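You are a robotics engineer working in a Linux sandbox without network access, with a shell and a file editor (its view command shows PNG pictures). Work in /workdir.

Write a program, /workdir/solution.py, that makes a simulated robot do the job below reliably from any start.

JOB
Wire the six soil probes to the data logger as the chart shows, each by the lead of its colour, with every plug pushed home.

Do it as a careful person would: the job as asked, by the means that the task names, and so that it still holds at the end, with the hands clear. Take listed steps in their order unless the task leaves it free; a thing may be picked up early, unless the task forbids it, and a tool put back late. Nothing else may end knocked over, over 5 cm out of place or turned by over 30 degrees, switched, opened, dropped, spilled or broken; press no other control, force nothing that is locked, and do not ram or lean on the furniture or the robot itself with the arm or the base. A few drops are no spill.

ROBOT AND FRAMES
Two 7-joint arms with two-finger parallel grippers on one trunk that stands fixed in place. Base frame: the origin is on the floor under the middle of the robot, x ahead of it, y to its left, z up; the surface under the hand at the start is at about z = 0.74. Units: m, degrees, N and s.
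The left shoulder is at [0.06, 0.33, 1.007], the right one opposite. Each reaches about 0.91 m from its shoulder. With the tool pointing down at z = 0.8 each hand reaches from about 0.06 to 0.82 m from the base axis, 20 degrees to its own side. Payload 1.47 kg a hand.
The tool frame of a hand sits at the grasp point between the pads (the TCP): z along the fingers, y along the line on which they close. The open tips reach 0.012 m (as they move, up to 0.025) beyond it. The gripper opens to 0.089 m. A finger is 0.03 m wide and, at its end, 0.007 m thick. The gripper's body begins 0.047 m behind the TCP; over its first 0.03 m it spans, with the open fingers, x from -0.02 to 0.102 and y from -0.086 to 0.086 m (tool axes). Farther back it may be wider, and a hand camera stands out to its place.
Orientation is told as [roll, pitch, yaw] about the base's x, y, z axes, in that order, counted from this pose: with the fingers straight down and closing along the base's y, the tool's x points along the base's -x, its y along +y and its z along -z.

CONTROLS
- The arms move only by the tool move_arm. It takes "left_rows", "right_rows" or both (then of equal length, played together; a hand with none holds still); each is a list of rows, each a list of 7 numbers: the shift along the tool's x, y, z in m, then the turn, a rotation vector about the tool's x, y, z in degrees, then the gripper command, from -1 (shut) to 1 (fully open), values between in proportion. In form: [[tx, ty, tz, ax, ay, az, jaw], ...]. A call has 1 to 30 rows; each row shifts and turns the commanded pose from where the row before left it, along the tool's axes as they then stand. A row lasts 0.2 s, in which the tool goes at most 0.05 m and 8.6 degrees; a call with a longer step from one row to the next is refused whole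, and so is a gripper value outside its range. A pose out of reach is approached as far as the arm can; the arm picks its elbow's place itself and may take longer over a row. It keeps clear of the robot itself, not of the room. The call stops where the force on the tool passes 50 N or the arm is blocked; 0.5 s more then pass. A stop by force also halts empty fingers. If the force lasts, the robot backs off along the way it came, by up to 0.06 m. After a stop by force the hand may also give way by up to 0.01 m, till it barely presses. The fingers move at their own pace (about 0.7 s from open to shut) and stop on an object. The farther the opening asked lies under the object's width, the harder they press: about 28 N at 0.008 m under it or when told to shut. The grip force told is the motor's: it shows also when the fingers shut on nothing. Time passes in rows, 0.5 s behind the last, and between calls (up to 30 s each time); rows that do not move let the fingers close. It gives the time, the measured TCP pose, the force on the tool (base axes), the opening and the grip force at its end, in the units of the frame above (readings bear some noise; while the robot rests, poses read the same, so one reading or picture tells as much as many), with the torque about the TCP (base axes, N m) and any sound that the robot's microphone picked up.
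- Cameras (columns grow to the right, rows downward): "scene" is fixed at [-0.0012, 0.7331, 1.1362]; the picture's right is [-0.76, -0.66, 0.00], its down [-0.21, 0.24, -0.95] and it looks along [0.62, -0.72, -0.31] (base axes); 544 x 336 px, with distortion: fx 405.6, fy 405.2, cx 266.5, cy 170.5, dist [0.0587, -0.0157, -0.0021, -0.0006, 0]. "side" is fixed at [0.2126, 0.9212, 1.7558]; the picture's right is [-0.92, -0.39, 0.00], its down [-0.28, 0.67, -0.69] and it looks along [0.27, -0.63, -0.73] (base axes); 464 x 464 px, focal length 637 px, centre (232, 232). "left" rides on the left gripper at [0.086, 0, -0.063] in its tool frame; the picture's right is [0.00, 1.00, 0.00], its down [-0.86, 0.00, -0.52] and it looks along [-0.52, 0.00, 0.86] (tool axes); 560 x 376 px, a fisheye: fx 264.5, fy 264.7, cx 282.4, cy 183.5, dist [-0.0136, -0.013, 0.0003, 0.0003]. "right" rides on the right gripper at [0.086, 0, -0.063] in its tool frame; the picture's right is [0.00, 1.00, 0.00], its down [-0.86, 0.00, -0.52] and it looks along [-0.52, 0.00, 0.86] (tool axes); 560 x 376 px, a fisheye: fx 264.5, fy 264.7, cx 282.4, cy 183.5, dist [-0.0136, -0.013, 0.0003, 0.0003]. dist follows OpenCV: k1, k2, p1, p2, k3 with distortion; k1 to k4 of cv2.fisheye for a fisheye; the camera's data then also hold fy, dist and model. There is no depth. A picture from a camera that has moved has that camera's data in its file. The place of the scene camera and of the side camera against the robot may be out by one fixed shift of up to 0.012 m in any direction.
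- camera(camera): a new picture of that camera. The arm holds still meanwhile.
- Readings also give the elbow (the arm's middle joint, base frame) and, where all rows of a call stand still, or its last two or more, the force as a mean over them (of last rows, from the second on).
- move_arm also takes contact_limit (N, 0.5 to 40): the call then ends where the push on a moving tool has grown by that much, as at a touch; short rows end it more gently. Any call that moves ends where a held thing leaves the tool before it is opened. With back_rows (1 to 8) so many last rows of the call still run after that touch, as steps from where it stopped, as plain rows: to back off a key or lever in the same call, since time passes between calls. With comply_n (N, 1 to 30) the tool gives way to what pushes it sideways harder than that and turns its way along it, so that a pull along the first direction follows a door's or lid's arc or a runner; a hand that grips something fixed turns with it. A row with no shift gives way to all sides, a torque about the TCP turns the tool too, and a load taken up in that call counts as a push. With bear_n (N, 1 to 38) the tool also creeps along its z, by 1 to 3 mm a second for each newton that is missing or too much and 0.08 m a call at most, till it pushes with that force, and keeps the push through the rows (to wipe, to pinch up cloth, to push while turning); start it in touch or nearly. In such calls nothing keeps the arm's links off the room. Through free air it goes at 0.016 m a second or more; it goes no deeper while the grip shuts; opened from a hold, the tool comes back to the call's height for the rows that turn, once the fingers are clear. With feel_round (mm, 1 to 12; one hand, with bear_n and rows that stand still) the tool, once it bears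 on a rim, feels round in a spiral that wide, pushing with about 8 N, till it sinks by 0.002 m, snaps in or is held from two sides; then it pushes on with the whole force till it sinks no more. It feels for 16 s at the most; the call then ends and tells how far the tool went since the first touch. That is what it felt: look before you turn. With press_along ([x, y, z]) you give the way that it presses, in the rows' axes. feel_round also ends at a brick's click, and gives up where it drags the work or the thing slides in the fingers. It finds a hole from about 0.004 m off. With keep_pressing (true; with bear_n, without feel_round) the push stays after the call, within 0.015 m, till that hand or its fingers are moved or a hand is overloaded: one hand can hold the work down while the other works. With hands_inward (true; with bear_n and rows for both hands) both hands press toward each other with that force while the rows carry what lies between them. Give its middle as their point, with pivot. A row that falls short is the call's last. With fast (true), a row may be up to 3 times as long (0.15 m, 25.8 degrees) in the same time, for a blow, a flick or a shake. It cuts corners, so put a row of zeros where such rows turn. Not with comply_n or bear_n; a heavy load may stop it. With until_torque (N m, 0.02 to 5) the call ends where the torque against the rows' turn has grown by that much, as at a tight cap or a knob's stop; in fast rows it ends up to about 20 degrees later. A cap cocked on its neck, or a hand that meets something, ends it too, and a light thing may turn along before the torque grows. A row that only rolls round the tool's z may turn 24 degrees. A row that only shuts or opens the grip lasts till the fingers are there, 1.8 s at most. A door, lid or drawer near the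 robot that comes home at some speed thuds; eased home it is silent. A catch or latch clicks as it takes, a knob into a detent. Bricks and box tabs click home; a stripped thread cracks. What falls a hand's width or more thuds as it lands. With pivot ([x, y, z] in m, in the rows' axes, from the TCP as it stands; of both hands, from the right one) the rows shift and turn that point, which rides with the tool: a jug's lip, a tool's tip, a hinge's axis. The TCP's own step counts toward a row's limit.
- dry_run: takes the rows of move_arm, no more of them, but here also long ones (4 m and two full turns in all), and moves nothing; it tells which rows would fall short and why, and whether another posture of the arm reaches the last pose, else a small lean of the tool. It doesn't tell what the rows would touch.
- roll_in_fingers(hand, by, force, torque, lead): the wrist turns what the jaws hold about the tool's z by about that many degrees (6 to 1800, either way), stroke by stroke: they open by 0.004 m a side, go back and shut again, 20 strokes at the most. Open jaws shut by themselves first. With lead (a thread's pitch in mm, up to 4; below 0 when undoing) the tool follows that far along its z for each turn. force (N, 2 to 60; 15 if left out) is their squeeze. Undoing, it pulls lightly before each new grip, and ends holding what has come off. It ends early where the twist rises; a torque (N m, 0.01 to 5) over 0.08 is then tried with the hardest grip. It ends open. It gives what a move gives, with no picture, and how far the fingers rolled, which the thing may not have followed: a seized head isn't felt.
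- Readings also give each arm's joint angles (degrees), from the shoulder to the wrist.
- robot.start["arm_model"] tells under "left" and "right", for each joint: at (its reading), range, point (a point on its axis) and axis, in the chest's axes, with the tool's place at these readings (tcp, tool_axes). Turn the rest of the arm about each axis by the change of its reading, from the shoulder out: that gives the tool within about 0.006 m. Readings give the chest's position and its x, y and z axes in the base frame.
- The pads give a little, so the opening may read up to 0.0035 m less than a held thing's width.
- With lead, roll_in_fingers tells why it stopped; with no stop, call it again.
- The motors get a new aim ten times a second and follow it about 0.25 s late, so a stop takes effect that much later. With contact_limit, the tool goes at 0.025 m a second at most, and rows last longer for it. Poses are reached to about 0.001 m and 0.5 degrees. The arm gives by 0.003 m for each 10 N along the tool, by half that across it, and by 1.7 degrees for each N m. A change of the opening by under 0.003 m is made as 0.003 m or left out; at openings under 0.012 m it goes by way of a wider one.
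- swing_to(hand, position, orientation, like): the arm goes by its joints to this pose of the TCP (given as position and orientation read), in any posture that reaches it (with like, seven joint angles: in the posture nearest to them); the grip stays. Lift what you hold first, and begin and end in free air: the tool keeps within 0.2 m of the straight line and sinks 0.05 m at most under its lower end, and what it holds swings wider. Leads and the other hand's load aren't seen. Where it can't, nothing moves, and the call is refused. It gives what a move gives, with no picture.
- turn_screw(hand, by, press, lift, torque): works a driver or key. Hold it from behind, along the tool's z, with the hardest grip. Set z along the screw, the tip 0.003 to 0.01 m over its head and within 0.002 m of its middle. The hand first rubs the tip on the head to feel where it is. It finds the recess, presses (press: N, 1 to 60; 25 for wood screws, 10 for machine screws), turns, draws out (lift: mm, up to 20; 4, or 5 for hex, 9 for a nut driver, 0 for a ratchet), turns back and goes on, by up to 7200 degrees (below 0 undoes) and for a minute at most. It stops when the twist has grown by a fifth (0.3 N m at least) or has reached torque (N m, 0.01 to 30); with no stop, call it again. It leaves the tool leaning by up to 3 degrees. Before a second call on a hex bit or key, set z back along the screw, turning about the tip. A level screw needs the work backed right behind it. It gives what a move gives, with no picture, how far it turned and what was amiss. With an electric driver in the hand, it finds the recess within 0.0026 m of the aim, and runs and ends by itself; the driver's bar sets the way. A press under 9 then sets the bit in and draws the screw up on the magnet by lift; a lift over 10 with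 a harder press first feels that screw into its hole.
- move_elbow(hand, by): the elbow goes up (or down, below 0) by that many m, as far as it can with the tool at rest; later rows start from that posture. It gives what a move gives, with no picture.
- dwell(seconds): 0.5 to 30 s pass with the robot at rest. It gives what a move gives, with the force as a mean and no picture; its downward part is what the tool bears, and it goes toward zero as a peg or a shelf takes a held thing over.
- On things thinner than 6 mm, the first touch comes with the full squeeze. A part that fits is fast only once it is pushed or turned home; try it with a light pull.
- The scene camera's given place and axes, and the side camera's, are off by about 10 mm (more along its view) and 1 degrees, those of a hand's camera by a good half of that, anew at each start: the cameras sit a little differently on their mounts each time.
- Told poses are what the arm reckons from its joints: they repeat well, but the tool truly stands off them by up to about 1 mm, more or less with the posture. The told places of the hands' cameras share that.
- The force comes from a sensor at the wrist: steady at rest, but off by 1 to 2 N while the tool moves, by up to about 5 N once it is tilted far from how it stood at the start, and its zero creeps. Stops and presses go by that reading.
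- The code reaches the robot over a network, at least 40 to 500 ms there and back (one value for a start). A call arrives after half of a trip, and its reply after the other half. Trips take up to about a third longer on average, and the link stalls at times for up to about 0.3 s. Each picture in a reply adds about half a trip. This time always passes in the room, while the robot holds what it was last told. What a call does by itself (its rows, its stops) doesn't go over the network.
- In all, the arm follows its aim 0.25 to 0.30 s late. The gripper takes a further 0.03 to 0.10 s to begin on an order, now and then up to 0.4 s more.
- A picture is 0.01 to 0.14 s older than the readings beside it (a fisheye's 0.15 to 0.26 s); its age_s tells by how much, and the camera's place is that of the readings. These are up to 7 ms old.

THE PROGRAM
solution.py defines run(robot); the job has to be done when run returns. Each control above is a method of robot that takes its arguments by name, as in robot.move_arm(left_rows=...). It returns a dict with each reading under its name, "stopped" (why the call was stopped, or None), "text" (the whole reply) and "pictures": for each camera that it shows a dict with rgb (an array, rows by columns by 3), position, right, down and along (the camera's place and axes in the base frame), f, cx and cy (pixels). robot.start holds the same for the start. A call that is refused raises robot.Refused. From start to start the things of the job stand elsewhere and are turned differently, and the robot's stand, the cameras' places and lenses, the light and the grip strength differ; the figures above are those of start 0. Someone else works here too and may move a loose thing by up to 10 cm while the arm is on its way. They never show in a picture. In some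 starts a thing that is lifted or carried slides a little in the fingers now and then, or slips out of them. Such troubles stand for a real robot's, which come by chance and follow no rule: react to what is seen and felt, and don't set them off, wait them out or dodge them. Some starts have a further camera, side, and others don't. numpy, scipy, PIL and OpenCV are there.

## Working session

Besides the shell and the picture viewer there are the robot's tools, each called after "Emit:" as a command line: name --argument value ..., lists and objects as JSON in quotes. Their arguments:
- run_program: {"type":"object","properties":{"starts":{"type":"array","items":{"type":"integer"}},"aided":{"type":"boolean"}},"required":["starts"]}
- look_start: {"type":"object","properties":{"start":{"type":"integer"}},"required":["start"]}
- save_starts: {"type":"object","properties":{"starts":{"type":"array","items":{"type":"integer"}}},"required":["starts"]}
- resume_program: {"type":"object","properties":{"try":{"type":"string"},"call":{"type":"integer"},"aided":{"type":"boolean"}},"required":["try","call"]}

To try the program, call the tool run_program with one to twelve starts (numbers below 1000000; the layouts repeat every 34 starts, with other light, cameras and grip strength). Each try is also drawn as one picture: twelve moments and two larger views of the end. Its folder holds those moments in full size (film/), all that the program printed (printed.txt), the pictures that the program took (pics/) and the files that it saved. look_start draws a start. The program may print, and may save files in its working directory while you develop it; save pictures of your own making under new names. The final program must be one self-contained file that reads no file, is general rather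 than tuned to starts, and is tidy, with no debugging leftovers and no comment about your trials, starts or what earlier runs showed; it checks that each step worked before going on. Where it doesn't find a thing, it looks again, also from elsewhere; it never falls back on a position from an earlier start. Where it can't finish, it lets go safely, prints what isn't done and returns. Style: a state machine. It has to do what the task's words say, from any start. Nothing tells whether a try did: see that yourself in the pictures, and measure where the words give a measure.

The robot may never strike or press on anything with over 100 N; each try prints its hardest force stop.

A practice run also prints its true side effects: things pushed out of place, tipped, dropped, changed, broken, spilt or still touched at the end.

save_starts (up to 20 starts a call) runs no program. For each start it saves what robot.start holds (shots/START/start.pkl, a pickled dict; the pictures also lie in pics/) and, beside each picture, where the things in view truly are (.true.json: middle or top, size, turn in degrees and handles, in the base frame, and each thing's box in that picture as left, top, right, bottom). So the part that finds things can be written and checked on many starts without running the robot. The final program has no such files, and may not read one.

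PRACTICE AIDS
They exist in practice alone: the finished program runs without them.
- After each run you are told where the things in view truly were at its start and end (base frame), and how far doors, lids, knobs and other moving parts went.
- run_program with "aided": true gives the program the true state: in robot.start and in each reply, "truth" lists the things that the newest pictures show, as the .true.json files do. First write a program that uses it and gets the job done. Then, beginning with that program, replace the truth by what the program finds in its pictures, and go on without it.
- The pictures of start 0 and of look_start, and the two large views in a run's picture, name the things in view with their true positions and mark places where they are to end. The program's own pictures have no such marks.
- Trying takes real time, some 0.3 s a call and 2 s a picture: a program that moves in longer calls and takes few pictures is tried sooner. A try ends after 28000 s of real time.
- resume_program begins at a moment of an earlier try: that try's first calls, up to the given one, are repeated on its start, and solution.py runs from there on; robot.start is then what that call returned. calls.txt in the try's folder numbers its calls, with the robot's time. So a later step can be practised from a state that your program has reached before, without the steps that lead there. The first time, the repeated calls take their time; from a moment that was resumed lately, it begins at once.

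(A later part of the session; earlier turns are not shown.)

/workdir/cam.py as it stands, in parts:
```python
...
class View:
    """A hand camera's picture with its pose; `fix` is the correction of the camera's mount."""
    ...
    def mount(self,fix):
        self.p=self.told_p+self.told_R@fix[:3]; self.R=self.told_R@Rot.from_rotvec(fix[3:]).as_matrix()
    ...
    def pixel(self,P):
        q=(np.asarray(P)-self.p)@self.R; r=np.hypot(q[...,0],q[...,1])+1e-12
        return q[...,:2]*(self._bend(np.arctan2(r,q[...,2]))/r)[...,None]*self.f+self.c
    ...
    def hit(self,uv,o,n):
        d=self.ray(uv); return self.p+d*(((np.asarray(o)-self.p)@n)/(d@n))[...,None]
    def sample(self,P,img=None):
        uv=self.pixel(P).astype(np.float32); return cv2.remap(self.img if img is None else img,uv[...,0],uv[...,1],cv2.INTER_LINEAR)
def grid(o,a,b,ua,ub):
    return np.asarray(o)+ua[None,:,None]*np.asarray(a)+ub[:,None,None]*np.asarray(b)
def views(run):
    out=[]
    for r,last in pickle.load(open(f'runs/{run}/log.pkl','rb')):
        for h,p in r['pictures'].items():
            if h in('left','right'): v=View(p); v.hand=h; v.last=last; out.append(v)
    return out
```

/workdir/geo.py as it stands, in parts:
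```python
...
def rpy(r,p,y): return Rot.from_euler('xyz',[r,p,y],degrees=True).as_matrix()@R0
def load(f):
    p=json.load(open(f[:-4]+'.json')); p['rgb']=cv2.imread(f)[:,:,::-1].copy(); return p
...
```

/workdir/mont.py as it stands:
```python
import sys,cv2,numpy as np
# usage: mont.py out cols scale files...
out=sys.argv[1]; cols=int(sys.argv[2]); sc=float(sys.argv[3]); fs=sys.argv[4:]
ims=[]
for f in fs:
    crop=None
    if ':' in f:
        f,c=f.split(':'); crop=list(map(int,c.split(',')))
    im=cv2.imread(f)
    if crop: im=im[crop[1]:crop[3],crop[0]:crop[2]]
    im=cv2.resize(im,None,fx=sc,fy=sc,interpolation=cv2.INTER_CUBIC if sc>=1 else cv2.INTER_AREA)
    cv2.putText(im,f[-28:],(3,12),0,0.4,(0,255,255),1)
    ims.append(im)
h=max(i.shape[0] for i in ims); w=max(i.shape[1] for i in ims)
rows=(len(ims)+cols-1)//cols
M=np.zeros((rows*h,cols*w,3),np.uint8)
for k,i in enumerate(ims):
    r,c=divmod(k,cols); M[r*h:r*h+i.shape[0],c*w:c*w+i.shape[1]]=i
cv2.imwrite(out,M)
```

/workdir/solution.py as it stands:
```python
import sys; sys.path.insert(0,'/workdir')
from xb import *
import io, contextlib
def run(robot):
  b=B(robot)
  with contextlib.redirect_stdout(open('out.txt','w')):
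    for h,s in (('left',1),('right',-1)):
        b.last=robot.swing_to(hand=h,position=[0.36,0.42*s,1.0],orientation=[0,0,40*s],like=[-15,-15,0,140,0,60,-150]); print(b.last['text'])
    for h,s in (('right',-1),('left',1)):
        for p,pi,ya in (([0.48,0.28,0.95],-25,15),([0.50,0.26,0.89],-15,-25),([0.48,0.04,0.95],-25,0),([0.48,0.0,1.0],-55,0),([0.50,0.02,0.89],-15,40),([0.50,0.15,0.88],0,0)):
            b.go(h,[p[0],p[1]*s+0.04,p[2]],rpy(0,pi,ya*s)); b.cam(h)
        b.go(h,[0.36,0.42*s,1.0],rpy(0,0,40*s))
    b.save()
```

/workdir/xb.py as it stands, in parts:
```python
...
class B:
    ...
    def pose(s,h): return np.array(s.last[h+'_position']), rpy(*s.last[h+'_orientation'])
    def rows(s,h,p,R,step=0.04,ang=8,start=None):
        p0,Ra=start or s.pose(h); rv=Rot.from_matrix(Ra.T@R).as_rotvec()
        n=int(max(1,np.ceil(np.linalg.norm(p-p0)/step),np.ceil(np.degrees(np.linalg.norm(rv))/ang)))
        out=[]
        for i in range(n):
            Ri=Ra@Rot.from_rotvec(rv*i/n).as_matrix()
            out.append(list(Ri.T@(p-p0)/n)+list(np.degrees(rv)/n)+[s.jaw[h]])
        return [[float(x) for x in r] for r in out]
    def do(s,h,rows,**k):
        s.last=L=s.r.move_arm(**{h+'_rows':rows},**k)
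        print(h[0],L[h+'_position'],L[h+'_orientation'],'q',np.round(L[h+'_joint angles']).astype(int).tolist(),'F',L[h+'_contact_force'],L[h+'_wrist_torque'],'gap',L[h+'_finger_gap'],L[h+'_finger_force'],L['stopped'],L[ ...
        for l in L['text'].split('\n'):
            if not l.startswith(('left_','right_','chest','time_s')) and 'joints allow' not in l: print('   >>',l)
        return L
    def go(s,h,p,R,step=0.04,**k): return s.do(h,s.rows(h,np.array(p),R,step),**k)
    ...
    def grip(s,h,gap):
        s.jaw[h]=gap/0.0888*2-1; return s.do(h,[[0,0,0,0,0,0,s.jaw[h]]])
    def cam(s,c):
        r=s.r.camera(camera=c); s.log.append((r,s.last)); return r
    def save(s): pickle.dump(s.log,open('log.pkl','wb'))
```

View /workdir/v/a.png

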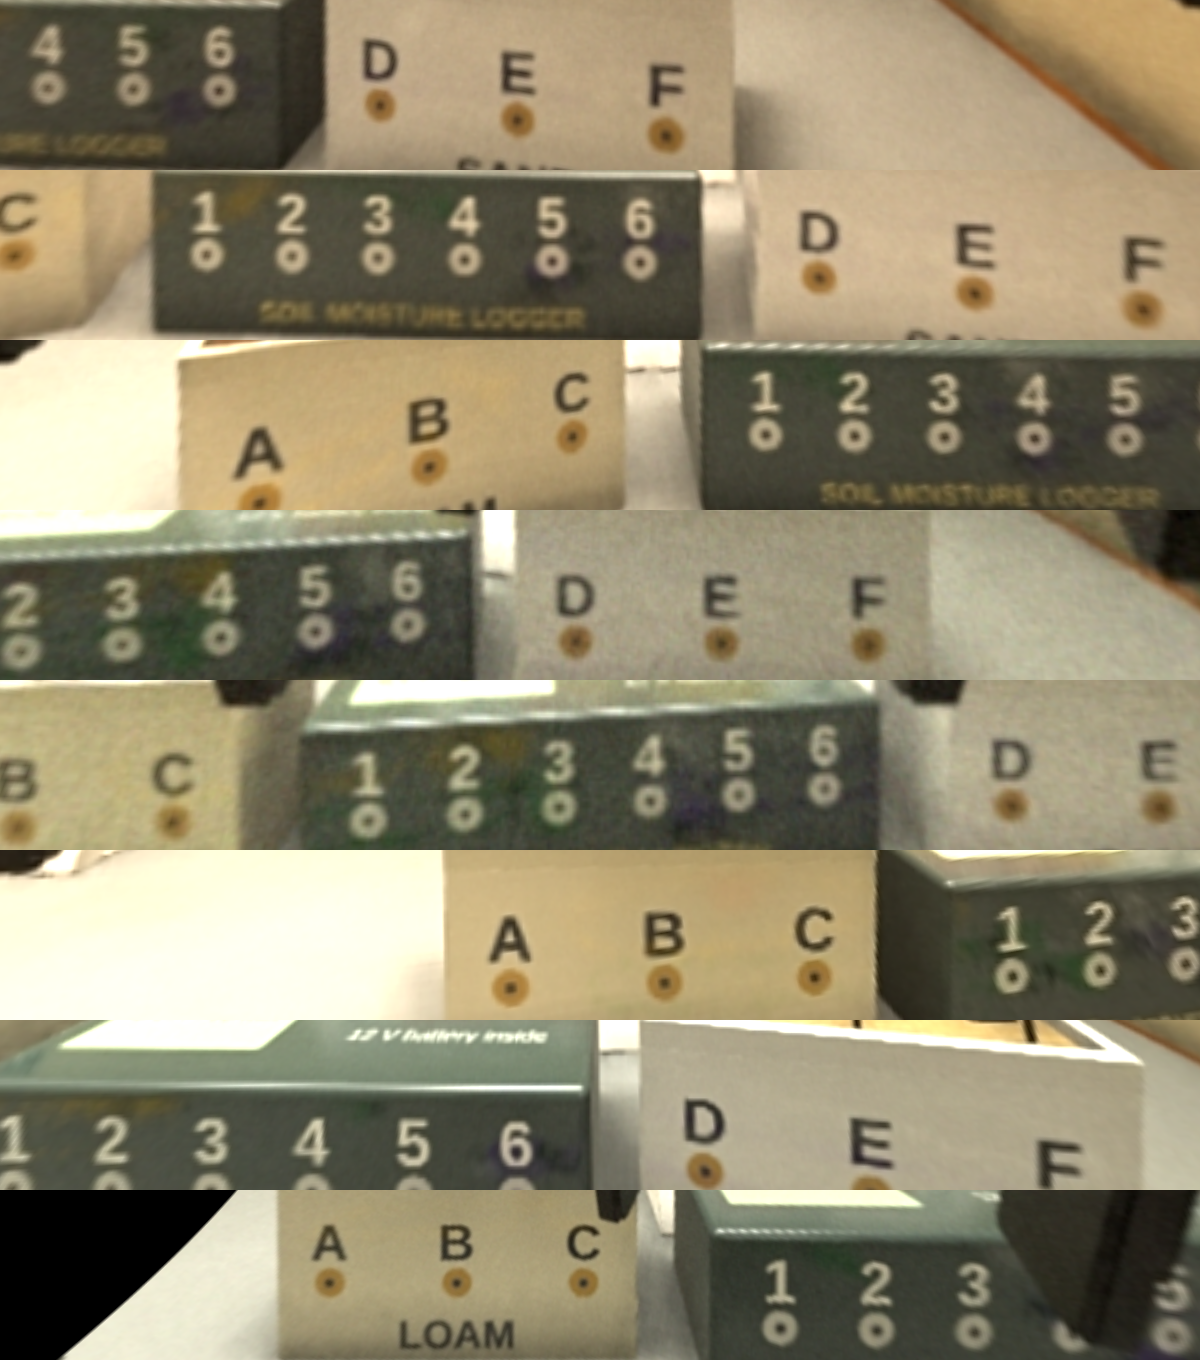

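```bash
cd /workdir; cat > sock.py <<'E'
from cam import *
from scipy.optimize import least_squares
from scipy.ndimage import maximum_filter
UP=np.array([0,0,1.])
SOCKET_Z=0.788
LAYOUT={'logger':(6,0.043),'planter':(3,0.07)}
def heading(yaw): return np.array([np.cos(yaw),np.sin(yaw),0.])
def ring_match(patch,kind,step):
    n=int(round(0.0105/step)); r=np.hypot(*np.mgrid[-n:n+1,-n:n+1])*step
    edge=lambda a: 1/(1+np.exp((r-a)/0.0007))
    log=np.log(patch+8)
    if kind=='logger':
        img=patch.mean(2); img=img/ (img.mean()+1); t=edge(0.008)-edge(0.0028)
    else:
        img=np.dstack([log[...,0]-log[...,2],0.6*log[...,0]])
        t=np.dstack([edge(0.008)-0.6*edge(0.0025),-0.2*edge(0.008)-0.6*edge(0.0025)])
    m=cv2.matchTemplate(img.astype(np.float32),t.astype(np.float32),cv2.TM_CCOEFF_NORMED)
    return np.pad(np.nan_to_num(m),n)
def ring_candidates(v,kind):
    found=[]
    for x in np.arange(0.50,0.84,0.04):
        if x<v.p[0]+0.08: continue
        P=grid([x,v.p[1],SOCKET_Z],[0,-1,0],-UP,np.arange(-.3,.3,.001),np.arange(-.04,.04,.001))
        m=ring_match(v.sample(P),kind,0.001)
        for i,j in zip(*np.nonzero((m>0.62)&(m==maximum_filter(m,9)))):
            q=v.hit(v.pixel(P[i,j]),SOCKET_Z*UP,UP)
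            if abs(q[0]-x)<0.03: found.append((m[i,j],q))
    out=[]
    for s,q in sorted(found,key=lambda f:-f[0]):
        if all(np.linalg.norm(q-o)>0.008 for _,o in out): out.append((s,q))
    return out
def row_points(box,kind,pitch=None,z=SOCKET_Z):
    n,p=LAYOUT[kind]; p=pitch or p
    return np.array([box[0],box[1],z])+np.outer((np.arange(n)-(n-1)/2)*p,heading(box[2]-np.pi/2))
def find_rows(v,kind):
    c=ring_candidates(v,kind); n,pitch=LAYOUT[kind]; rows=[]
    if len(c)<n: return rows
    S=np.array([s for s,_ in c]); Q=np.array([q for _,q in c])
    for a in Q:
        for b in Q:
            d=b-a; yaw=np.arctan2(d[0],-d[1])
            if abs(np.linalg.norm(d)/(pitch*(n-1))-1)>0.1 or abs(yaw)>0.7: continue
            D=np.linalg.norm((a+np.outer(np.linspace(0,1,n),d))[:,None]-Q,axis=2)
            if D.min(1).max()<0.005: rows.append((S[D.argmin(1)].mean(),np.r_[(a+b)[:2]/2,yaw]))
    return sorted(rows,key=lambda r:-r[0])
def find_ring(v,p,yaw,kind,reach):
    step=0.0004; u=np.arange(-reach-0.011,reach+0.011,step)
    P=grid(p,heading(yaw-np.pi/2),-UP,u,u)
    uv=v.pixel(p); d=p-v.p
    if not(8<uv[0]<v.rgb.shape[1]-8 and 8<uv[1]<v.rgb.shape[0]-8) or d@heading(yaw)<0.4*np.linalg.norm(d) or np.linalg.norm(d)>0.45: return None
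    m=ring_match(v.sample(P),kind,step); i,j=np.unravel_index(m.argmax(),m.shape)
    if m[i,j]<0.7 or m[i-1:i+2,j-1:j+2].min()<=0: return None
    sub=lambda a,b,c:0.5*(a-c)/(a-2*b+c-1e-9)
    q=P[i,j]+sub(*m[i-1:i+2,j])*(P[i+1,j]-P[i,j])+sub(*m[i,j-1:j+2])*(P[i,j+1]-P[i,j])
    return v.pixel(q),m[i,j]
E
cat > t4.py <<'E'
from sock import *
import time
np.set_printoptions(precision=4,suppress=True,linewidth=200)
for run in ('005_start0','005_start15','005_start29'):
    V=views(run); t=time.time(); L=[];Pl=[]
    for v in V:
        r=find_rows(v,'logger'); L+=[k[1] for k in r[:1]]; r2=find_rows(v,'planter'); Pl+=[k[1] for k in r2]
        if run.endswith('15'): print([(round(float(s),2),b.round(3)) for s,b in r+r2])
    lg=np.median(L,0); Pl=np.array(Pl)
    boxes=[np.median(Pl[Pl[:,1]>lg[1]],0),lg,np.median(Pl[Pl[:,1]<lg[1]],0)]; kinds=['planter','logger','planter']
    x=np.r_[np.zeros(12),np.ravel(boxes),[SOCKET_Z]*3,0.07,0.043,0.07]
    def setup(x):
        for v in V: v.mount(x[:6] if v.hand=='left' else x[6:12])
        return [row_points(x[12+3*b:15+3*b],kinds[b],x[24+b],x[21+b]) for b in range(3)]
    for reach in (0.012,0.005,0.003):
        S=setup(x); obs=[]
        for v in V:
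            for b in range(3):
                for i,p in enumerate(S[b]):
                    f=find_ring(v,p,x[14+3*b],kinds[b],reach)
                    if f: obs.append((v,b,i,f[0],f[1]))
        def res(x):
            S=setup(x)
            return np.r_[np.concatenate([(v.pixel(S[b][i])-uv)/0.4 for v,b,i,uv,_ in obs]),x[:12]/np.tile([.005]*3+[.01]*3,2)]
        o=least_squares(res,x,loss='soft_l1',x_scale=0.001); x=o.x; r=o.fun[:-12]*0.4
    print(run,len(obs),'rms',np.sqrt((r**2).mean()),np.abs(r).max(),'score',np.percentile([o[4] for o in obs],[0,10,50]),time.time()-t)
    print(x[:6],x[6:12]); print(x[12:21],x[21:])
    print([ (np.mean([ (v.pixel(setup(x)[b][i])-uv) for v,b,i,uv,_ in obs if v is w],0)).round(1).tolist() for w in V])
    pickle.dump(x,open(f'runs/{run}/x.pkl','wb'))
E
python3 t4.py 2>&1 | sed 's/array//g'
```

```text
005_start0 90 rms 0.24680652298928116 0.9376141147500334 score [0.8729 0.9322 0.9805] 3.072756767272949
[-0.0018  0.0036  0.0085  0.002   0.0062 -0.0025] [ 0.0032 -0.0007  0.0074  0.0007  0.0086 -0.0065]
[ 0.6734  0.3747  0.3525  0.698   0.0982 -0.0186  0.674  -0.1701 -0.1546] [0.7867 0.7862 0.7856 0.07   0.045  0.0699]
[[0.3, -0.1], [0.0, -0.4], [-0.1, 0.0], [0.1, 0.2], [-0.1, -0.0], [-0.0, -0.0], [0.1, -0.4], [0.1, 0.2], [0.2, 0.3], [-0.3, -0.2], [-0.1, 0.2], [-0.2, -0.1]]
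[(0.91, ([ 0.704, -0.268, -0.027]))]
[]
[(0.95, ([ 0.712, -0.002,  0.13 ]))]
[(0.96, ([ 0.718, -0.002,  0.128]))]
[]
[]
[(0.96, ([0.704, 0.262, 0.064]))]
[]
[(0.97, ([ 0.719, -0.012,  0.118])), (0.93, ([0.701, 0.264, 0.064]))]
[(0.97, ([ 0.713, -0.011,  0.117])), (0.9, ([0.695, 0.262, 0.072]))]
[(0.97, ([ 0.726, -0.009,  0.121]))]
[]
005_start15 78 rms 0.5717280743602808 1.9186869220683889 score [0.8937 0.9366 0.9739] 3.272056818008423
[ 0.0053 -0.0008  0.0058  0.0106  0.0077  0.0055] [ 0.0028  0.002  -0.0069  0.0097 -0.0073  0.0047]
[ 0.7009  0.2719  0.0622  0.7194 -0.0022  0.1087  0.7108 -0.2689 -0.0388] [0.7832 0.7814 0.7832 0.0698 0.0452 0.0691]
[[-0.9, 0.1], [0.9, -1.7], [-0.4, -0.5], [0.0, 0.0], [0.3, 0.4], [0.2, 0.4], [0.5, 0.3], [-0.6, -0.7], [0.5, -0.0], [-0.1, -0.1], [-0.1, 0.3], [-0.7, -0.1]]
005_start29 66 rms 0.7716997451992393 3.2662018237782604 score [0.715  0.8408 0.9803] 3.4332189559936523
[ 0.0044 -0.0015 -0.0137  0.0004 -0.0038  0.0014] [ 0.0049 -0.0055  0.0054  0.0065 -0.0102  0.0036]
[ 0.6134  0.4298 -0.0027  0.579   0.1526 -0.0288  0.5697 -0.1149 -0.1664] [0.7871 0.787  0.7733 0.0703 0.045  0.071 ]
[[-1.4, -0.2], [0.3, -0.8], [0.5, 0.3], [0.5, -1.6], [-1.4, 1.0], [-0.0, 0.2], [-0.1, 0.1], [0.1, -0.1], [1.4, -0.1], [-0.1, 0.2], [-0.5, 0.0], [-0.2, -0.1]]
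```

```bash
cd /workdir; sed -i "s/; b.cam(h)/; b.last=robot.dwell(seconds=0.6); print(b.last[h+'_position'],b.last[h+'_orientation']); b.cam(h)/" solution.py; sed -i 's/0.043/0.045/; s/SOCKET_Z=0.788/SOCKET_Z=0.786/' sock.py t4.py; sed -i "s/for run in ('005_start0','005_start15','005_start29')/import sys\nfor run in sys.argv[1:]/; /endswith/d" t4.py
```

```text
(no output)
```

Emit:
run_program --starts '[0,15,29]'

```text
start 0: the program ran to its end; ended at 58 s after 40 calls; force stops 0; side effects: none; picture: runs/006_start0/film.png
truly, at the start (base frame, m): probe lead middle [0.404, 0.375, 0.74]; probe plug middle [0.433, 0.2, 0.746], turned -166.0 degrees; probe plug middle [0.465, 0.25, 0.747], turned -176.0 degrees; probe lead middle [0.588, 0.433, 0.742]; probe plug middle [0.529, 0.284, 0.746], turned 105.0 degrees; probe plug middle [0.566, 0.274, 0.746], turned 48.0 degrees; probe lead middle [0.492, 0.281, 0.744]; probe plug middle [0.523, 0.131, 0.746], turned 22.0 degrees; probe plug middle [0.563, 0.129, 0.746], turned 23.0 degrees; probe lead middle [0.423, -0.098, 0.742]; probe plug middle [0.425, 0.063, 0.746], turned 0.0 degrees; probe plug middle [0.463, 0.058, 0.746], turned 165.0 degrees; probe lead middle [0.551, -0.173, 0.743]; probe plug middle [0.515, -0.012, 0.746], turned 10.0 degrees; probe plug middle [0.538, -0.018, 0.746], turned 9.0 degrees; probe lead middle [0.58, -0.108, 0.746]
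truly, at the end (base frame, m): probe lead middle [0.404, 0.375, 0.74]; probe plug middle [0.433, 0.2, 0.746], turned -166.0 degrees; probe plug middle [0.465, 0.25, 0.747], turned -176.0 degrees; probe lead middle [0.588, 0.433, 0.742]; probe plug middle [0.529, 0.284, 0.746], turned 105.0 degrees; probe plug middle [0.566, 0.274, 0.746], turned 48.0 degrees; probe lead middle [0.492, 0.281, 0.744]; probe plug middle [0.523, 0.131, 0.746], turned 22.0 degrees; probe plug middle [0.563, 0.129, 0.746], turned 23.0 degrees; probe lead middle [0.423, -0.098, 0.742]; probe plug middle [0.425, 0.063, 0.746], turned 0.0 degrees; probe plug middle [0.463, 0.058, 0.746], turned 165.0 degrees; probe lead middle [0.551, -0.173, 0.743]; probe plug middle [0.515, -0.012, 0.746], turned 10.0 degrees; probe plug middle [0.538, -0.018, 0.746], turned 9.0 degrees; probe lead middle [0.58, -0.108, 0.746]

start 15: the program ran to its end; ended at 51 s after 40 calls; force stops 0; side effects: none; picture: runs/006_start15/film.png
truly, at the start (base frame, m): probe lead middle [0.426, 0.296, 0.725]; probe plug middle [0.506, 0.16, 0.747], turned -141.0 degrees; probe plug middle [0.534, 0.184, 0.747], turned -141.0 degrees; probe lead middle [0.546, 0.185, 0.745]; probe plug middle [0.518, 0.03, 0.747], turned 174.0 degrees; probe plug middle [0.556, 0.027, 0.746], turned 8.0 degrees; probe lead middle [0.629, 0.169, 0.742]; probe plug middle [0.611, 0.009, 0.746], turned 170.0 degrees; probe plug middle [0.649, 0.01, 0.746], turned 11.0 degrees; probe lead middle [0.535, -0.313, 0.742]; probe plug middle [0.505, -0.154, 0.746], turned 13.0 degrees; probe plug middle [0.543, -0.152, 0.746], turned 22.0 degrees; probe lead middle [0.575, -0.244, 0.742]; probe plug middle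 [0.559, -0.081, 0.746], turned 17.0 degrees; probe plug middle [0.595, -0.093, 0.746], turned 151.0 degrees; probe lead middle [0.642, -0.224, 0.742]
truly, at the end (base frame, m): probe lead middle [0.426, 0.296, 0.725]; probe plug middle [0.506, 0.16, 0.747], turned -141.0 degrees; probe plug middle [0.534, 0.184, 0.747], turned -141.0 degrees; probe lead middle [0.546, 0.185, 0.745]; probe plug middle [0.518, 0.03, 0.747], turned 174.0 degrees; probe plug middle [0.556, 0.027, 0.746], turned 8.0 degrees; probe lead middle [0.629, 0.169, 0.742]; probe plug middle [0.611, 0.009, 0.746], turned 170.0 degrees; probe plug middle [0.649, 0.01, 0.746], turned 11.0 degrees; probe lead middle [0.535, -0.313, 0.742]; probe plug middle [0.505, -0.154, 0.746], turned 13.0 degrees; probe plug middle [0.543, -0.152, 0.746], turned 22.0 degrees; probe lead middle [0.575, -0.244, 0.742]; probe plug middle [0.559, -0.081, 0.746], turned 17.0 degrees; probe plug middle [0.595, -0.093, 0.746], turned 151.0 degrees; probe lead middle [0.642, -0.224, 0.742]

start 29: the program ran to its end; ended at 52 s after 40 calls; force stops 0; side effects: none; picture: runs/006_start29/film.png
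truly, at the start (base frame, m): probe lead middle [0.387, 0.315, 0.744]; probe plug middle [0.321, 0.168, 0.746], turned 4.0 degrees; probe plug middle [0.361, 0.156, 0.746], turned 19.0 degrees; probe lead middle [0.466, 0.474, 0.743]; probe plug middle [0.433, 0.317, 0.747], turned -45.0 degrees; probe plug middle [0.471, 0.314, 0.746], turned 132.0 degrees; probe lead middle [0.38, 0.313, 0.744]; probe plug middle [0.433, 0.164, 0.746], turned -158.0 degrees; probe plug middle [0.469, 0.177, 0.746], turned -158.0 degrees; probe lead middle [0.377, -0.094, 0.743]; probe plug middle [0.337, 0.068, 0.746], turned -172.0 degrees; probe plug middle [0.375, 0.06, 0.746], turned 6.0 degrees; probe lead middle [0.446, -0.118, 0.742]; probe plug middle [0.419, 0.041, 0.746], turned 127.0 degrees; probe plug middle [0.456, 0.043, 0.746], turned 25.0 degrees; probe lead middle [0.52, -0.099, 0.742]
truly, at the end (base frame, m): probe lead middle [0.387, 0.315, 0.744]; probe plug middle [0.321, 0.168, 0.746], turned 4.0 degrees; probe plug middle [0.361, 0.156, 0.746], turned 19.0 degrees; probe lead middle [0.466, 0.474, 0.743]; probe plug middle [0.433, 0.317, 0.747], turned -45.0 degrees; probe plug middle [0.471, 0.314, 0.746], turned 132.0 degrees; probe lead middle [0.38, 0.313, 0.744]; probe plug middle [0.433, 0.164, 0.746], turned -158.0 degrees; probe plug middle [0.469, 0.177, 0.746], turned -158.0 degrees; probe lead middle [0.377, -0.094, 0.743]; probe plug middle [0.337, 0.068, 0.746], turned -172.0 degrees; probe plug middle [0.375, 0.06, 0.746], turned 6.0 degrees; probe lead middle [0.446, -0.118, 0.742]; probe plug middle [0.419, 0.041, 0.746], turned 127.0 degrees; probe plug middle [0.456, 0.043, 0.746], turned 25.0 degrees; probe lead middle [0.52,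 -0.099, 0.742]
```

```bash
cd /workdir; python3 t4.py 006_start0 006_start15 006_start29; tail -13 runs/006_start29/out.txt | cut -c1-60
```

```text
006_start0 91 rms 0.20294386714106796 1.4015442613173263 score [0.7192 0.9284 0.9813] 4.347339153289795
[-0.001   0.0029  0.0098  0.0012  0.0042 -0.004 ] [ 0.0031 -0.0006  0.0077  0.0028  0.0095 -0.0056]
[ 0.6731  0.3749  0.3558  0.6983  0.0987 -0.0177  0.6744 -0.1697 -0.1551] [0.7856 0.7852 0.7846 0.0698 0.045  0.07  ]
[[0.2, -0.4], [-0.0, -0.2], [-0.1, 0.0], [0.3, 0.1], [-0.1, 0.3], [-0.2, 0.0], [-0.0, 0.1], [0.1, 0.1], [0.1, -0.1], [0.0, -0.0], [-0.1, 0.1], [-0.1, -0.2]]
006_start15 81 rms 0.32521630296933723 1.7627420185178266 score [0.8394 0.9316 0.9734] 4.288195610046387
[ 0.0079 -0.0008  0.0065  0.008  -0.0014  0.0039] [-0.0014  0.0021 -0.0062  0.0064  0.0049  0.0042]
[ 0.7009  0.2712  0.0603  0.7183 -0.0023  0.1137  0.7124 -0.2702 -0.0317] [0.7839 0.7834 0.7834 0.0699 0.0451 0.0702]
[[-0.1, 0.1], [0.1, -1.2], [0.1, -0.1], [-0.3, -0.0], [0.3, 0.4], [-0.1, 0.2], [0.1, 0.1], [-0.3, -0.3], [0.0, -0.0], [0.0, -0.0], [0.1, 0.3], [-0.1, -0.2]]
006_start29 70 rms 0.6712934742390054 3.40803056871448 score [0.7418 0.7938 0.9786] 4.007784605026245
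[ 0.0064 -0.0018 -0.0134  0.0001 -0.0055  0.0005] [ 0.0063 -0.0072  0.0055  0.0008 -0.0127  0.0038]
[ 0.6136  0.4307 -0.0043  0.5793  0.1539 -0.0289  0.5702 -0.114  -0.1712] [0.7868 0.7867 0.7723 0.0701 0.0449 0.0712]
[[-0.6, -0.1], [0.5, -0.2], [1.5, -0.1], [-0.1, -1.7], [-0.9, 0.9], [-0.4, 0.4], [-0.3, 0.2], [0.2, -0.2], [0.3, -0.2], [0.1, 0.2], [-0.1, 0.1], [-0.1, -0.1]]
   >> stops so far: 3
[0.4803, 0.04, 1.0003] [-0.2, -54.9, 0.3]
l [0.5001, 0.0601, 0.8896] [0.0, -15.2, 39.9] q [69, 14, -34
   >> hardest press of base, trunk or arm so far: 77 N
   >> stops so far: 3
[0.5001, 0.0606, 0.8896] [0.0, -15.3, 39.8]
l [0.4998, 0.1899, 0.8805] [-0.4, 0.0, 0.2] q [51, 6, -34, 1
   >> hardest press of base, trunk or arm so far: 77 N
   >> stops so far: 3
[0.4999, 0.1899, 0.8804] [-0.2, 0.0, 0.4]
l [0.3606, 0.4209, 1.0004] [0.0, 0.0, 39.9] q [28, -41, -35,
   >> hardest press of base, trunk or arm so far: 77 N
   >> stops so far: 3
```

```bash
cd /workdir; grep -vE "^(left|right)_(con|wri|fin|ori)|chest|joints allow|time_s" runs/006_start29/out.txt | head -34 | cut -c1-220; grep -c "hardest" runs/00[56]*/out.txt; ls runs/006_start29/film; python3 mont.py v/a.png 3 0.9 $(ls runs/006_start29/film/*.png | head -3) shots/29/pics/000_{side,right}.png  shots/33/pics/000_right.png
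```

```text
left_position: [0.3601, 0.4198, 0.9995]
left_joint angles: [4.2, -33.8, -17.1, 140.7, -9.8, 72.4, -147.0]
left_elbow: [-0.0601, 0.3539, 1.2778]
right_position: [0.4609, -0.0451, 1.1185]
right_joint angles: [27.3, 3.7, 8.5, 87.7, -0.6, 88.5, -144.3]
right_elbow: [0.119, -0.291, 1.2961]
left_position: [0.3603, 0.4197, 0.9998]
left_joint angles: [4.4, -33.8, -17.2, 140.6, -9.9, 72.4, -147.0]
left_elbow: [-0.0601, 0.3549, 1.278]
right_position: [0.4102, -0.3625, 1.0336]
right_joint angles: [3.7, -24.5, -5.7, 129.5, -5.8, 75.6, -148.5]
right_elbow: [-0.014, -0.34, 1.295]
the right forearm leant on something, up to 86 N
hardest press of base, trunk or arm so far: 77 N
stops so far: 1
stopped (right hand): the arm was blocked; the commanded pose is now the measured one
r [0.48, -0.2395, 0.9498] [-0.1, -24.7, -15.0] q [8, -19, 8, 147, -19, 32, -135] F [-0.7, 0.2, 0.2] [0.0, -0.08, 0.0] gap 0.0887 0.0 None 6.8
   >> hardest press of base, trunk or arm so far: 77 N
   >> stops so far: 1
[0.48, -0.2394, 0.95] [0.1, -24.8, -14.9]
r [0.497, -0.2253, 0.9041] [-1.3, -17.5, 16.9] q [42, -10, -29, 144, -11, 28, -175] F [-0.3, -0.1, 0.0] [0.01, -0.04, 0.0] gap 0.0887 0.1 stopped in row 6 (right hand): the arm was blocked (forearm on something outside);
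   >> the right forearm leant on something, up to 37 N
   >> hardest press of base, trunk or arm so far: 77 N
   >> stops so far: 2
   >> stopped in row 6 (right hand): the arm was blocked (forearm on something outside); the commanded pose is now the measured one
[0.4969, -0.2252, 0.9041] [-1.3, -17.5, 16.9]
r [0.481, -0.0, 0.9512] [0.0, -24.8, -0.1] q [49, 2, -6, 123, -27, 39, -118] F [-0.1, 0.3, 0.3] [-0.04, 0.0, 0.0] gap 0.0887 0.2 None 13.7
   >> the right forearm leant on something, up to 10 N
   >> hardest press of base, trunk or arm so far: 77 N
   >> stops so far: 2
[0.481, -0.0004, 0.9511] [0.1, -24.8, 0.0]
r [0.48, 0.0395, 0.9994] [0.4, -55.1, -0.4] q [54, 0, -1, 126, -76, 42, -72] F [-0.1, -0.2, -0.1] [0.03, 0.0, 0.03] gap 0.0887 0.0 None 16.7
   >> hardest press of base, trunk or arm so far: 77 N
   >> stops so far: 2
runs/005_start0/out.txt:0
runs/005_start15/out.txt:0
runs/005_start29/out.txt:15
runs/006_start0/out.txt:0
runs/006_start15/out.txt:0
runs/006_start29/out.txt:15
00_0s.png
01_5s.png
02_10s.png
03_17s.png
04_22s.png
05_29s.png
06_29s.png
07_34s.png
08_41s.png
09_46s.png
10_52s.png
11_52s.png
```

View /workdir/v/a.png

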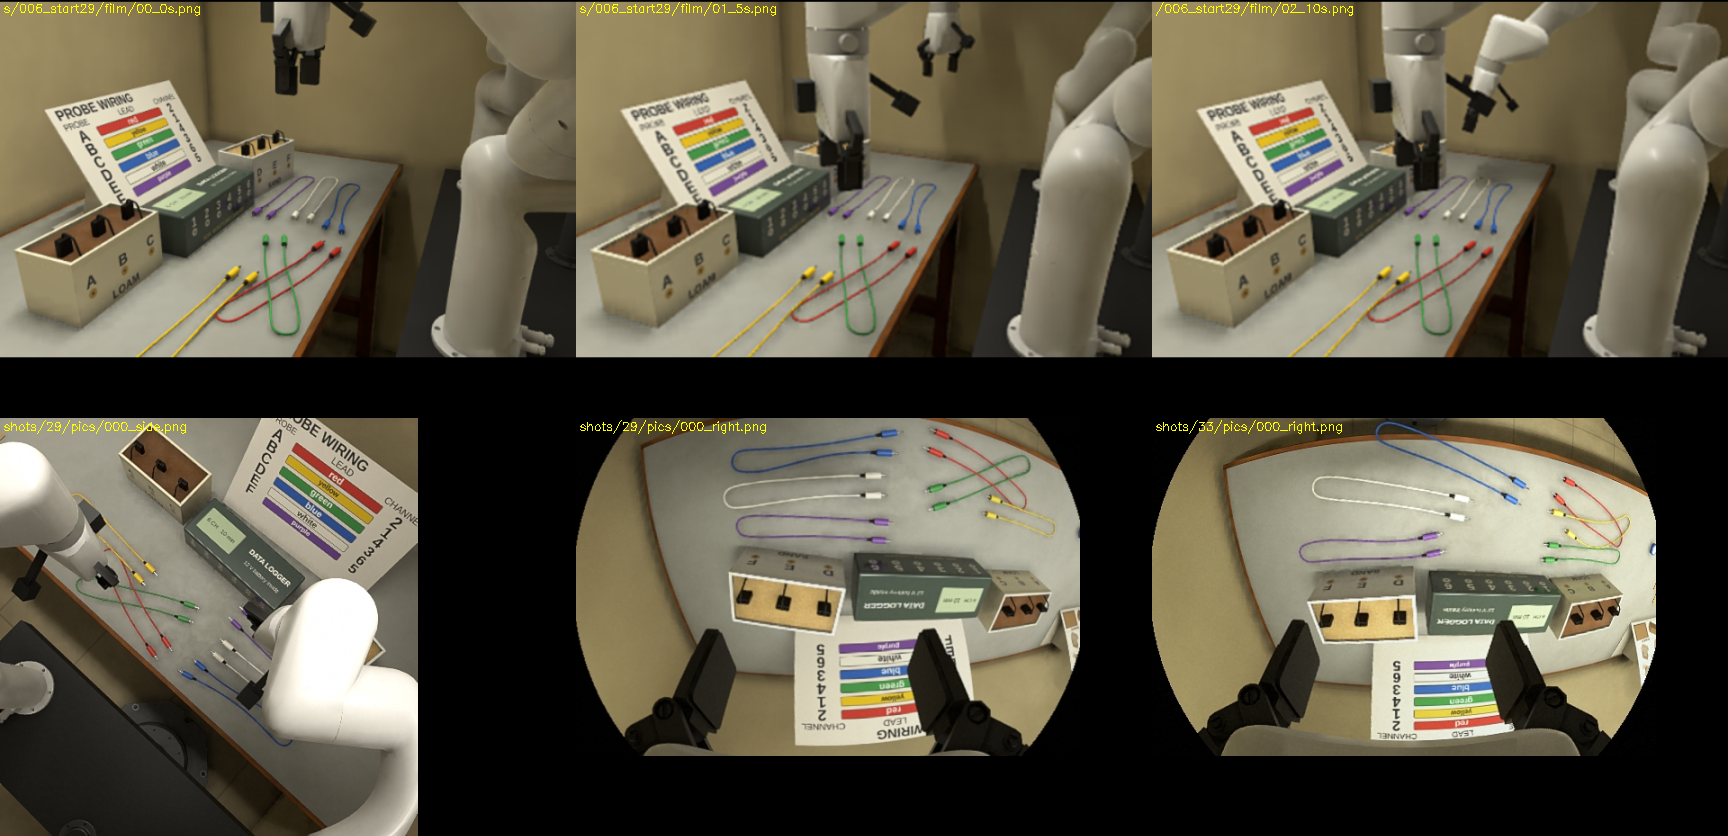

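```bash
cd /workdir
cat > t5.py <<'E'
from cam import *
ims=[]
for st in range(34):
    s=pickle.load(open(f'shots/{st}/start.pkl','rb')); v=View(s['pictures']['right'])
    P=grid([0,0,0.74],[0,-1,0],[-1,0,0],np.arange(-0.7,0.75,.004),np.arange(-1.1,-.15,.004))
    im=v.sample(P); r,g,b=im.transpose(2,0,1)
    m=(r>1.55*g)&(g>1.5*b)&(r>60)
    Q=P[m][:,:2]; rng=np.random.default_rng(0); res=[]
    for ax in (0,1):
        best=(0,)
        for a in np.radians(np.arange(-20,20,.5)):
            n=np.array([np.cos(a+ax*np.pi/2),np.sin(a+ax*np.pi/2)]); d=Q@n
            h,e=np.histogram(d,np.arange(-1,1,.004)); h=np.convolve(h,[1,1,1],'same'); k=h.argmax()
            if h[k]>best[0]: best=(h[k],np.degrees(a),e[k]+.002)
        res.append(np.round(best,3).tolist())
    a=np.radians(res[1][1]); d=res[1][2]
    print(st,res,'wall y at x=0,.3,.6',[round((d+x*np.sin(a))/np.cos(a),2) for x in(0,.3,.6)],'elbow',s['right_elbow'][:2])
    im[m]=(255,0,255); ims.append(im)
cv2.imwrite('v/a.png',np.vstack([np.hstack([ims[i] for i in r]) for r in ([0,1,3,13],[22,29,30,33])])[:,:,::-1].astype(np.uint8))
E
python3 t5.py | sed 's/np.float64//g'
cat > kin.py <<'E'
import numpy as np
from scipy.spatial.transform import Rotation as Rot
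def wrap(a): return (a+np.pi)%(2*np.pi)-np.pi
def unit(v): return v/np.linalg.norm(v,axis=-1,keepdims=True)
class Kinematics:
    def __init__(self,start,hand):
        m=start['arm_model'][hand]; chest=np.array(start['chest position'])
        self.side=1 if hand=='left' else -1
        self.at=np.radians(m['at']); self.limits=np.radians(m['range'])
        self.point=np.array(m['point'])+chest; self.axis=unit(np.array(m['axis']))
        self.tcp=np.array(m['tcp'])+chest; self.tool=np.array(m['tool_axes']).T
    def forward(self,q):
        R=np.tile(np.eye(3),(len(q),1,1)); t=np.zeros((len(q),3)); P=[];A=[]
        for i in range(7):
            P.append(R@self.point[i]+t); A.append(R@self.axis[i])
            R=R@Rot.from_rotvec(np.outer(q[:,i]-self.at[i],self.axis[i])).as_matrix()
            t=P[-1]-R@self.point[i]
        return R@self.tcp+t,R@self.tool,np.stack(P,1),np.stack(A,1)
    def swivel(self,P):
        line=unit(P[:,4]-P[:,0]); out=unit(np.cross([0,0,1],line)); up=np.cross(line,out); e=P[:,3]-P[:,0]
        return np.arctan2(self.side*(e*out).sum(1),(e*up).sum(1))
    def inverse(self,p,R,swivel):
        n=len(swivel); d=p-self.point[0]; az=-self.side*np.arctan2(d[...,1],d[...,0])
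        q=np.tile(np.radians([0,35,0,100,0,55,0.]),(n,1)); q[:,0]=az-swivel; q[:,2]=swivel; q[:,4]=-swivel/2
        Rq=self.forward(q)[1]; X=np.broadcast_to(R,Rq.shape)[:,:,0]
        q[:,6]=np.arctan2((X*Rq[:,:,1]).sum(1),(X*Rq[:,:,0]).sum(1))*np.sign(self.axis[6]@self.tool[:,2])
        for _ in range(25):
            t,Rq,P,A=self.forward(q); s=self.swivel(P)
            e=np.column_stack([(p-t)*4,Rot.from_matrix(R@Rq.transpose(0,2,1)).as_rotvec(),wrap(swivel-s)])
            err=np.linalg.norm(e,axis=1)
            if err.max()<1e-3: break
            J=np.zeros((n,7,7)); J[:,:3]=4*np.cross(A,t[:,None]-P).transpose(0,2,1); J[:,3:6]=A.transpose(0,2,1)
            for i in range(4):
                Q=P.copy(); Q[:,i+1:]+=1e-4*np.cross(A[:,i,None],P[:,i+1:]-P[:,i,None]); J[:,6,i]=wrap(self.swivel(Q)-s)*1e4
            Jt=J.transpose(0,2,1); step=np.linalg.solve(Jt@J+1e-4*np.eye(7),Jt@e[...,None])[...,0]
            q+=step*np.minimum(1,0.5/(np.abs(step).max(1,keepdims=True)+1e-9))
        q=wrap(q); back=q[:,1]<0; q[back,:3]=wrap(q[back,:3]*[1,-1,1]+[np.pi,0,np.pi])
        return q,err<4e-3,P
E
cat > t6.py <<'E'
from kin import *; from geo import rpy; import pickle,time
s=pickle.load(open('shots/0/start.pkl','rb'))
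for h,sg in (('left',1),('right',-1)):
  k=Kinematics(s,h)
  for p,y in (([0.53,0.284,0.8],-103),([0.65,0.365,0.81],20),([0.33,0.1,0.77],-90))[:3 if sg>0 else 1]:
    t=time.time(); q,ok,P=k.inverse(np.array(p)*[1,sg,1],rpy(0,0,y*sg),np.radians([-80,-50,-20,20,50]))
    print(np.c_[np.degrees(q).round(),ok,P[:,3]*100].astype(int).tolist(),round(time.time()-t,3))
E
python3 t6.py
```

```text
0 [[638.0, 0.0, 0.386], [131.0, -1.5, -0.502]] wall y at x=0,.3,.6 [(-0.5), (-0.51), (-0.52)] elbow [0.0961, -0.3059]
1 [[539.0, 1.0, 0.282], [21.0, 13.5, 0.23]] wall y at x=0,.3,.6 [(0.24), (0.31), (0.38)] elbow [0.0819, -0.4531]
2 [[624.0, 0.0, 0.33], [81.0, -0.5, -0.55]] wall y at x=0,.3,.6 [(-0.55), (-0.55), (-0.56)] elbow [0.0819, -0.3739]
3 [[701.0, -0.5, 0.398], [76.0, -1.0, -0.598]] wall y at x=0,.3,.6 [(-0.6), (-0.6), (-0.61)] elbow [0.0929, -0.3979]
4 [[624.0, -0.5, 0.35], [16.0, 9.5, 0.418]] wall y at x=0,.3,.6 [(0.42), (0.47), (0.52)] elbow [0.1182, -0.291]
5 [[646.0, 0.0, 0.322], [106.0, -0.5, -0.594]] wall y at x=0,.3,.6 [(-0.59), (-0.6), (-0.6)] elbow [0.0739, -0.4669]
6 [[546.0, 0.0, 0.322], [49.0, 0.5, -0.602]] wall y at x=0,.3,.6 [(-0.6), (-0.6), (-0.6)] elbow [0.0902, -0.412]
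7 [[633.0, 1.0, 0.386], [70.0, -1.0, -0.598]] wall y at x=0,.3,.6 [(-0.6), (-0.6), (-0.61)] elbow [0.034, -0.434]
8 [[745.0, 0.5, 0.394], [118.0, -1.0, -0.634]] wall y at x=0,.3,.6 [(-0.63), (-0.64), (-0.64)] elbow [0.081, -0.4491]
9 [[752.0, 0.0, 0.39], [136.0, -1.0, -0.526]] wall y at x=0,.3,.6 [(-0.53), (-0.53), (-0.54)] elbow [0.039, -0.3961]
10 [[302.0, 0.0, 0.278], [227.0, -0.5, -0.55]] wall y at x=0,.3,.6 [(-0.55), (-0.55), (-0.56)] elbow [0.073, -0.3798]
11 [[784.0, 0.0, 0.33], [157.0, -0.5, -0.558]] wall y at x=0,.3,.6 [(-0.56), (-0.56), (-0.56)] elbow [0.0361, -0.4079]
12 [[479.0, 0.0, 0.39], [17.0, 18.5, 0.234]] wall y at x=0,.3,.6 [(0.25), (0.35), (0.45)] elbow [0.092, -0.403]
13 [[751.0, 0.0, 0.378], [137.0, -0.5, -0.506]] wall y at x=0,.3,.6 [(-0.51), (-0.51), (-0.51)] elbow [0.108, -0.2979]
14 [[255.0, 0.0, 0.342], [16.0, -20.0, 0.23]] wall y at x=0,.3,.6 [(0.24), (0.14), (0.03)] elbow [0.024, -0.448]
15 [[457.0, 0.0, 0.438], [50.0, -20.0, 0.382]] wall y at x=0,.3,.6 [(0.41), (0.3), (0.19)] elbow [0.0909, -0.4069]
16 [[627.0, 0.0, 0.382], [99.0, -0.5, -0.546]] wall y at x=0,.3,.6 [(-0.55), (-0.55), (-0.55)] elbow [0.077, -0.3699]
17 [[600.0, 0.5, 0.386], [123.0, 0.0, -0.558]] wall y at x=0,.3,.6 [(-0.56), (-0.56), (-0.56)] elbow [0.062, -0.4029]
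18 [[624.0, -0.5, 0.286], [30.0, -1.5, -0.562]] wall y at x=0,.3,.6 [(-0.56), (-0.57), (-0.58)] elbow [0.048, -0.3551]
19 [[830.0, 0.0, 0.338], [43.0, -2.0, -0.594]] wall y at x=0,.3,.6 [(-0.59), (-0.6), (-0.62)] elbow [0.031, -0.4099]
20 [[517.0, -0.5, 0.286], [174.0, -1.0, -0.61]] wall y at x=0,.3,.6 [(-0.61), (-0.62), (-0.62)] elbow [0.0791, -0.4551]
21 [[504.0, -0.5, 0.302], [36.0, -3.0, -0.514]] wall y at x=0,.3,.6 [(-0.51), (-0.53), (-0.55)] elbow [0.047, -0.3579]
22 [[698.0, 0.0, 0.286], [49.0, -0.5, -0.494]] wall y at x=0,.3,.6 [(-0.49), (-0.5), (-0.5)] elbow [0.0559, -0.333]
23 [[642.0, 0.0, 0.386], [91.0, -1.0, -0.498]] wall y at x=0,.3,.6 [(-0.5), (-0.5), (-0.51)] elbow [0.043, -0.3609]
24 [[203.0, -0.5, 0.398], [9.0, -20.0, -0.166]] wall y at x=0,.3,.6 [(-0.18), (-0.29), (-0.4)] elbow [0.0899, -0.31]
25 [[532.0, 0.5, 0.338], [14.0, -14.0, 0.382]] wall y at x=0,.3,.6 [(0.39), (0.32), (0.24)] elbow [0.0761, -0.3531]
26 [[697.0, -0.5, 0.294], [152.0, -1.5, -0.482]] wall y at x=0,.3,.6 [(-0.48), (-0.49), (-0.5)] elbow [0.0569, -0.3281]
27 [[500.0, -0.5, 0.342], [68.0, -1.5, -0.546]] wall y at x=0,.3,.6 [(-0.55), (-0.55), (-0.56)] elbow [0.062, -0.4049]
28 [[765.0, 0.0, 0.294], [202.0, -0.5, -0.494]] wall y at x=0,.3,.6 [(-0.49), (-0.5), (-0.5)] elbow [0.0487, -0.353]
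29 [[260.0, 0.0, 0.278], [95.0, 0.0, -0.466]] wall y at x=0,.3,.6 [(-0.47), (-0.47), (-0.47)] elbow [0.119, -0.291]
30 [[162.0, 0.5, 0.286], [81.0, 0.5, -0.55]] wall y at x=0,.3,.6 [(-0.55), (-0.55), (-0.54)] elbow [0.135, -0.2939]
31 [[367.0, 0.0, 0.334], [10.0, -19.0, 0.454]] wall y at x=0,.3,.6 [(0.48), (0.38), (0.27)] elbow [0.044, -0.3809]
32 [[614.0, 0.0, 0.346], [26.0, -2.0, -0.642]] wall y at x=0,.3,.6 [(-0.64), (-0.65), (-0.66)] elbow [0.089, -0.429]
33 [[371.0, 0.0, 0.338], [124.0, -1.0, -0.442]] wall y at x=0,.3,.6 [(-0.44), (-0.45), (-0.45)] elbow [0.1199, -0.2911]
[[78, 79, -91, 121, 80, 85, 35, 1, 16, 5, 106], [76, 52, -77, 123, 61, 61, 42, 1, 16, 11, 117], [57, 25, -52, 126, 31, 42, 61, 1, 17, 22, 125], [-46, 25, 52, 126, -31, 42, 105, 1, 19, 41, 125], [-64, 52, 77, 123, -61, 61, 123, 1, 20, 52, 117]] 0.008
[[50, 79, -87, 92, 79, 87, 158, 1, 28, 14, 106], [44, 57, -65, 94, 56, 67, 165, 1, 27, 18, 114], [24, 39, -33, 96, 25, 53, -179, 1, 26, 26, 120], [-31, 39, 33, 96, -25, 53, -148, 1, 26, 41, 120], [-51, 57, 65, 94, -56, 67, -132, 1, 25, 50, 114]] 0.004
[[132, 80, -90, 145, 84, 82, 77, 1, -9, 7, 105], [131, 50, -85, 147, 69, 55, 82, 1, -4, 12, 119], [124, 20, -78, 150, 41, 32, 101, 1, 3, 20, 127], [-43, 20, 78, 150, -41, 32, 160, 1, 17, 36, 127], [-50, 50, 85, 147, -69, 55, 178, 1, 24, 47, 119]] 0.006
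[[78, 79, -91, 121, 80, 85, 35, 1, 16, -5, 106], [75, 52, -77, 123, 61, 61, 42, 1, 16, -11, 117], [57, 25, -52, 126, 31, 42, 61, 1, 17, -22, 125], [-46, 25, 52, 126, -31, 42, 104, 1, 19, -41, 125], [-64, 52, 77, 123, -61, 61, 123, 1, 20, -52, 117]] 0.005
```

```bash
cd /workdir
cat >> xb.py <<'E'
from kin import *
def swing(b,h,p,o,sw):
    k=Kinematics(b.r.start,h); q,ok,P=k.inverse(np.array(p),rpy(*o),np.radians([sw]))
    b.last=L=b.r.swing_to(hand=h,position=list(map(float,p)),orientation=list(o),like=np.degrees(q[0]).tolist())
    print('swing',np.degrees(q[0]).round().tolist(),L[h+'_joint angles'],L[h+'_position'],L['stopped'],L['time_s'])
def swv(b,h):
    k=Kinematics(b.r.start,h); print('   swivel',np.degrees(k.swivel(k.forward(np.radians([b.last[h+'_joint angles']]))[2])).round(1))
E
cat > solution.py <<'E'
import sys; sys.path.insert(0,'/workdir')
from xb import *
def run(robot):
    b=B(robot); h='left'
    b.go('right',[0.35,-0.25,1.05],rpy(0,0,-20))
    swing(b,h,[0.529,0.284,0.90],[0,0,-103],-55); swv(b,h)
    b.grip(h,0.022)
    b.go(h,[0.5295,0.285,0.775],rpy(0,0,257)); swv(b,h)
    b.go(h,[0.5295,0.285,0.745],rpy(0,0,257),step=0.002,contact_limit=6)
    p,R=b.pose(h)
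    b.go(h,p+[0,0,0.0015],R)
    b.grip(h,0.0); b.cam(h)
    p,R=b.pose(h); dz=p[2]-0.7465
    b.go(h,p+[0,0,0.06],R); swv(b,h)
    S=np.array([0.6731,0.3749,0.785+dz]); a=np.array([np.cos(.3558),np.sin(.3558),0]); R=rpy(0,0,20.4)
    b.go(h,S-0.07*a,R); swv(b,h); robot.dwell(seconds=.5); b.cam(h)
    b.go(h,S-0.04*a,R); robot.dwell(seconds=.5); b.cam(h); b.cam('scene')
    b.go(h,S-0.032*a,R)
    for i in range(14):
        L=b.do(h,[[-0.002,0,0,0,0,0,-1]]+[[0,0,0,0,0,0,-1]]*2); F=np.array(L[h+'_contact_force']); print('      d',round((b.pose(h)[0]-S)@a,4),'push',round(-F@a,1))
        if i%3==0: b.cam(h)
        if -F@a>25: break
    b.cam(h)
    b.grip(h,0.022); b.cam(h)
    b.go(h,b.pose(h)[0]+[0,0,0.04],R); b.cam(h); b.cam('scene')
    b.save()
E
```

```text
(no output)
```

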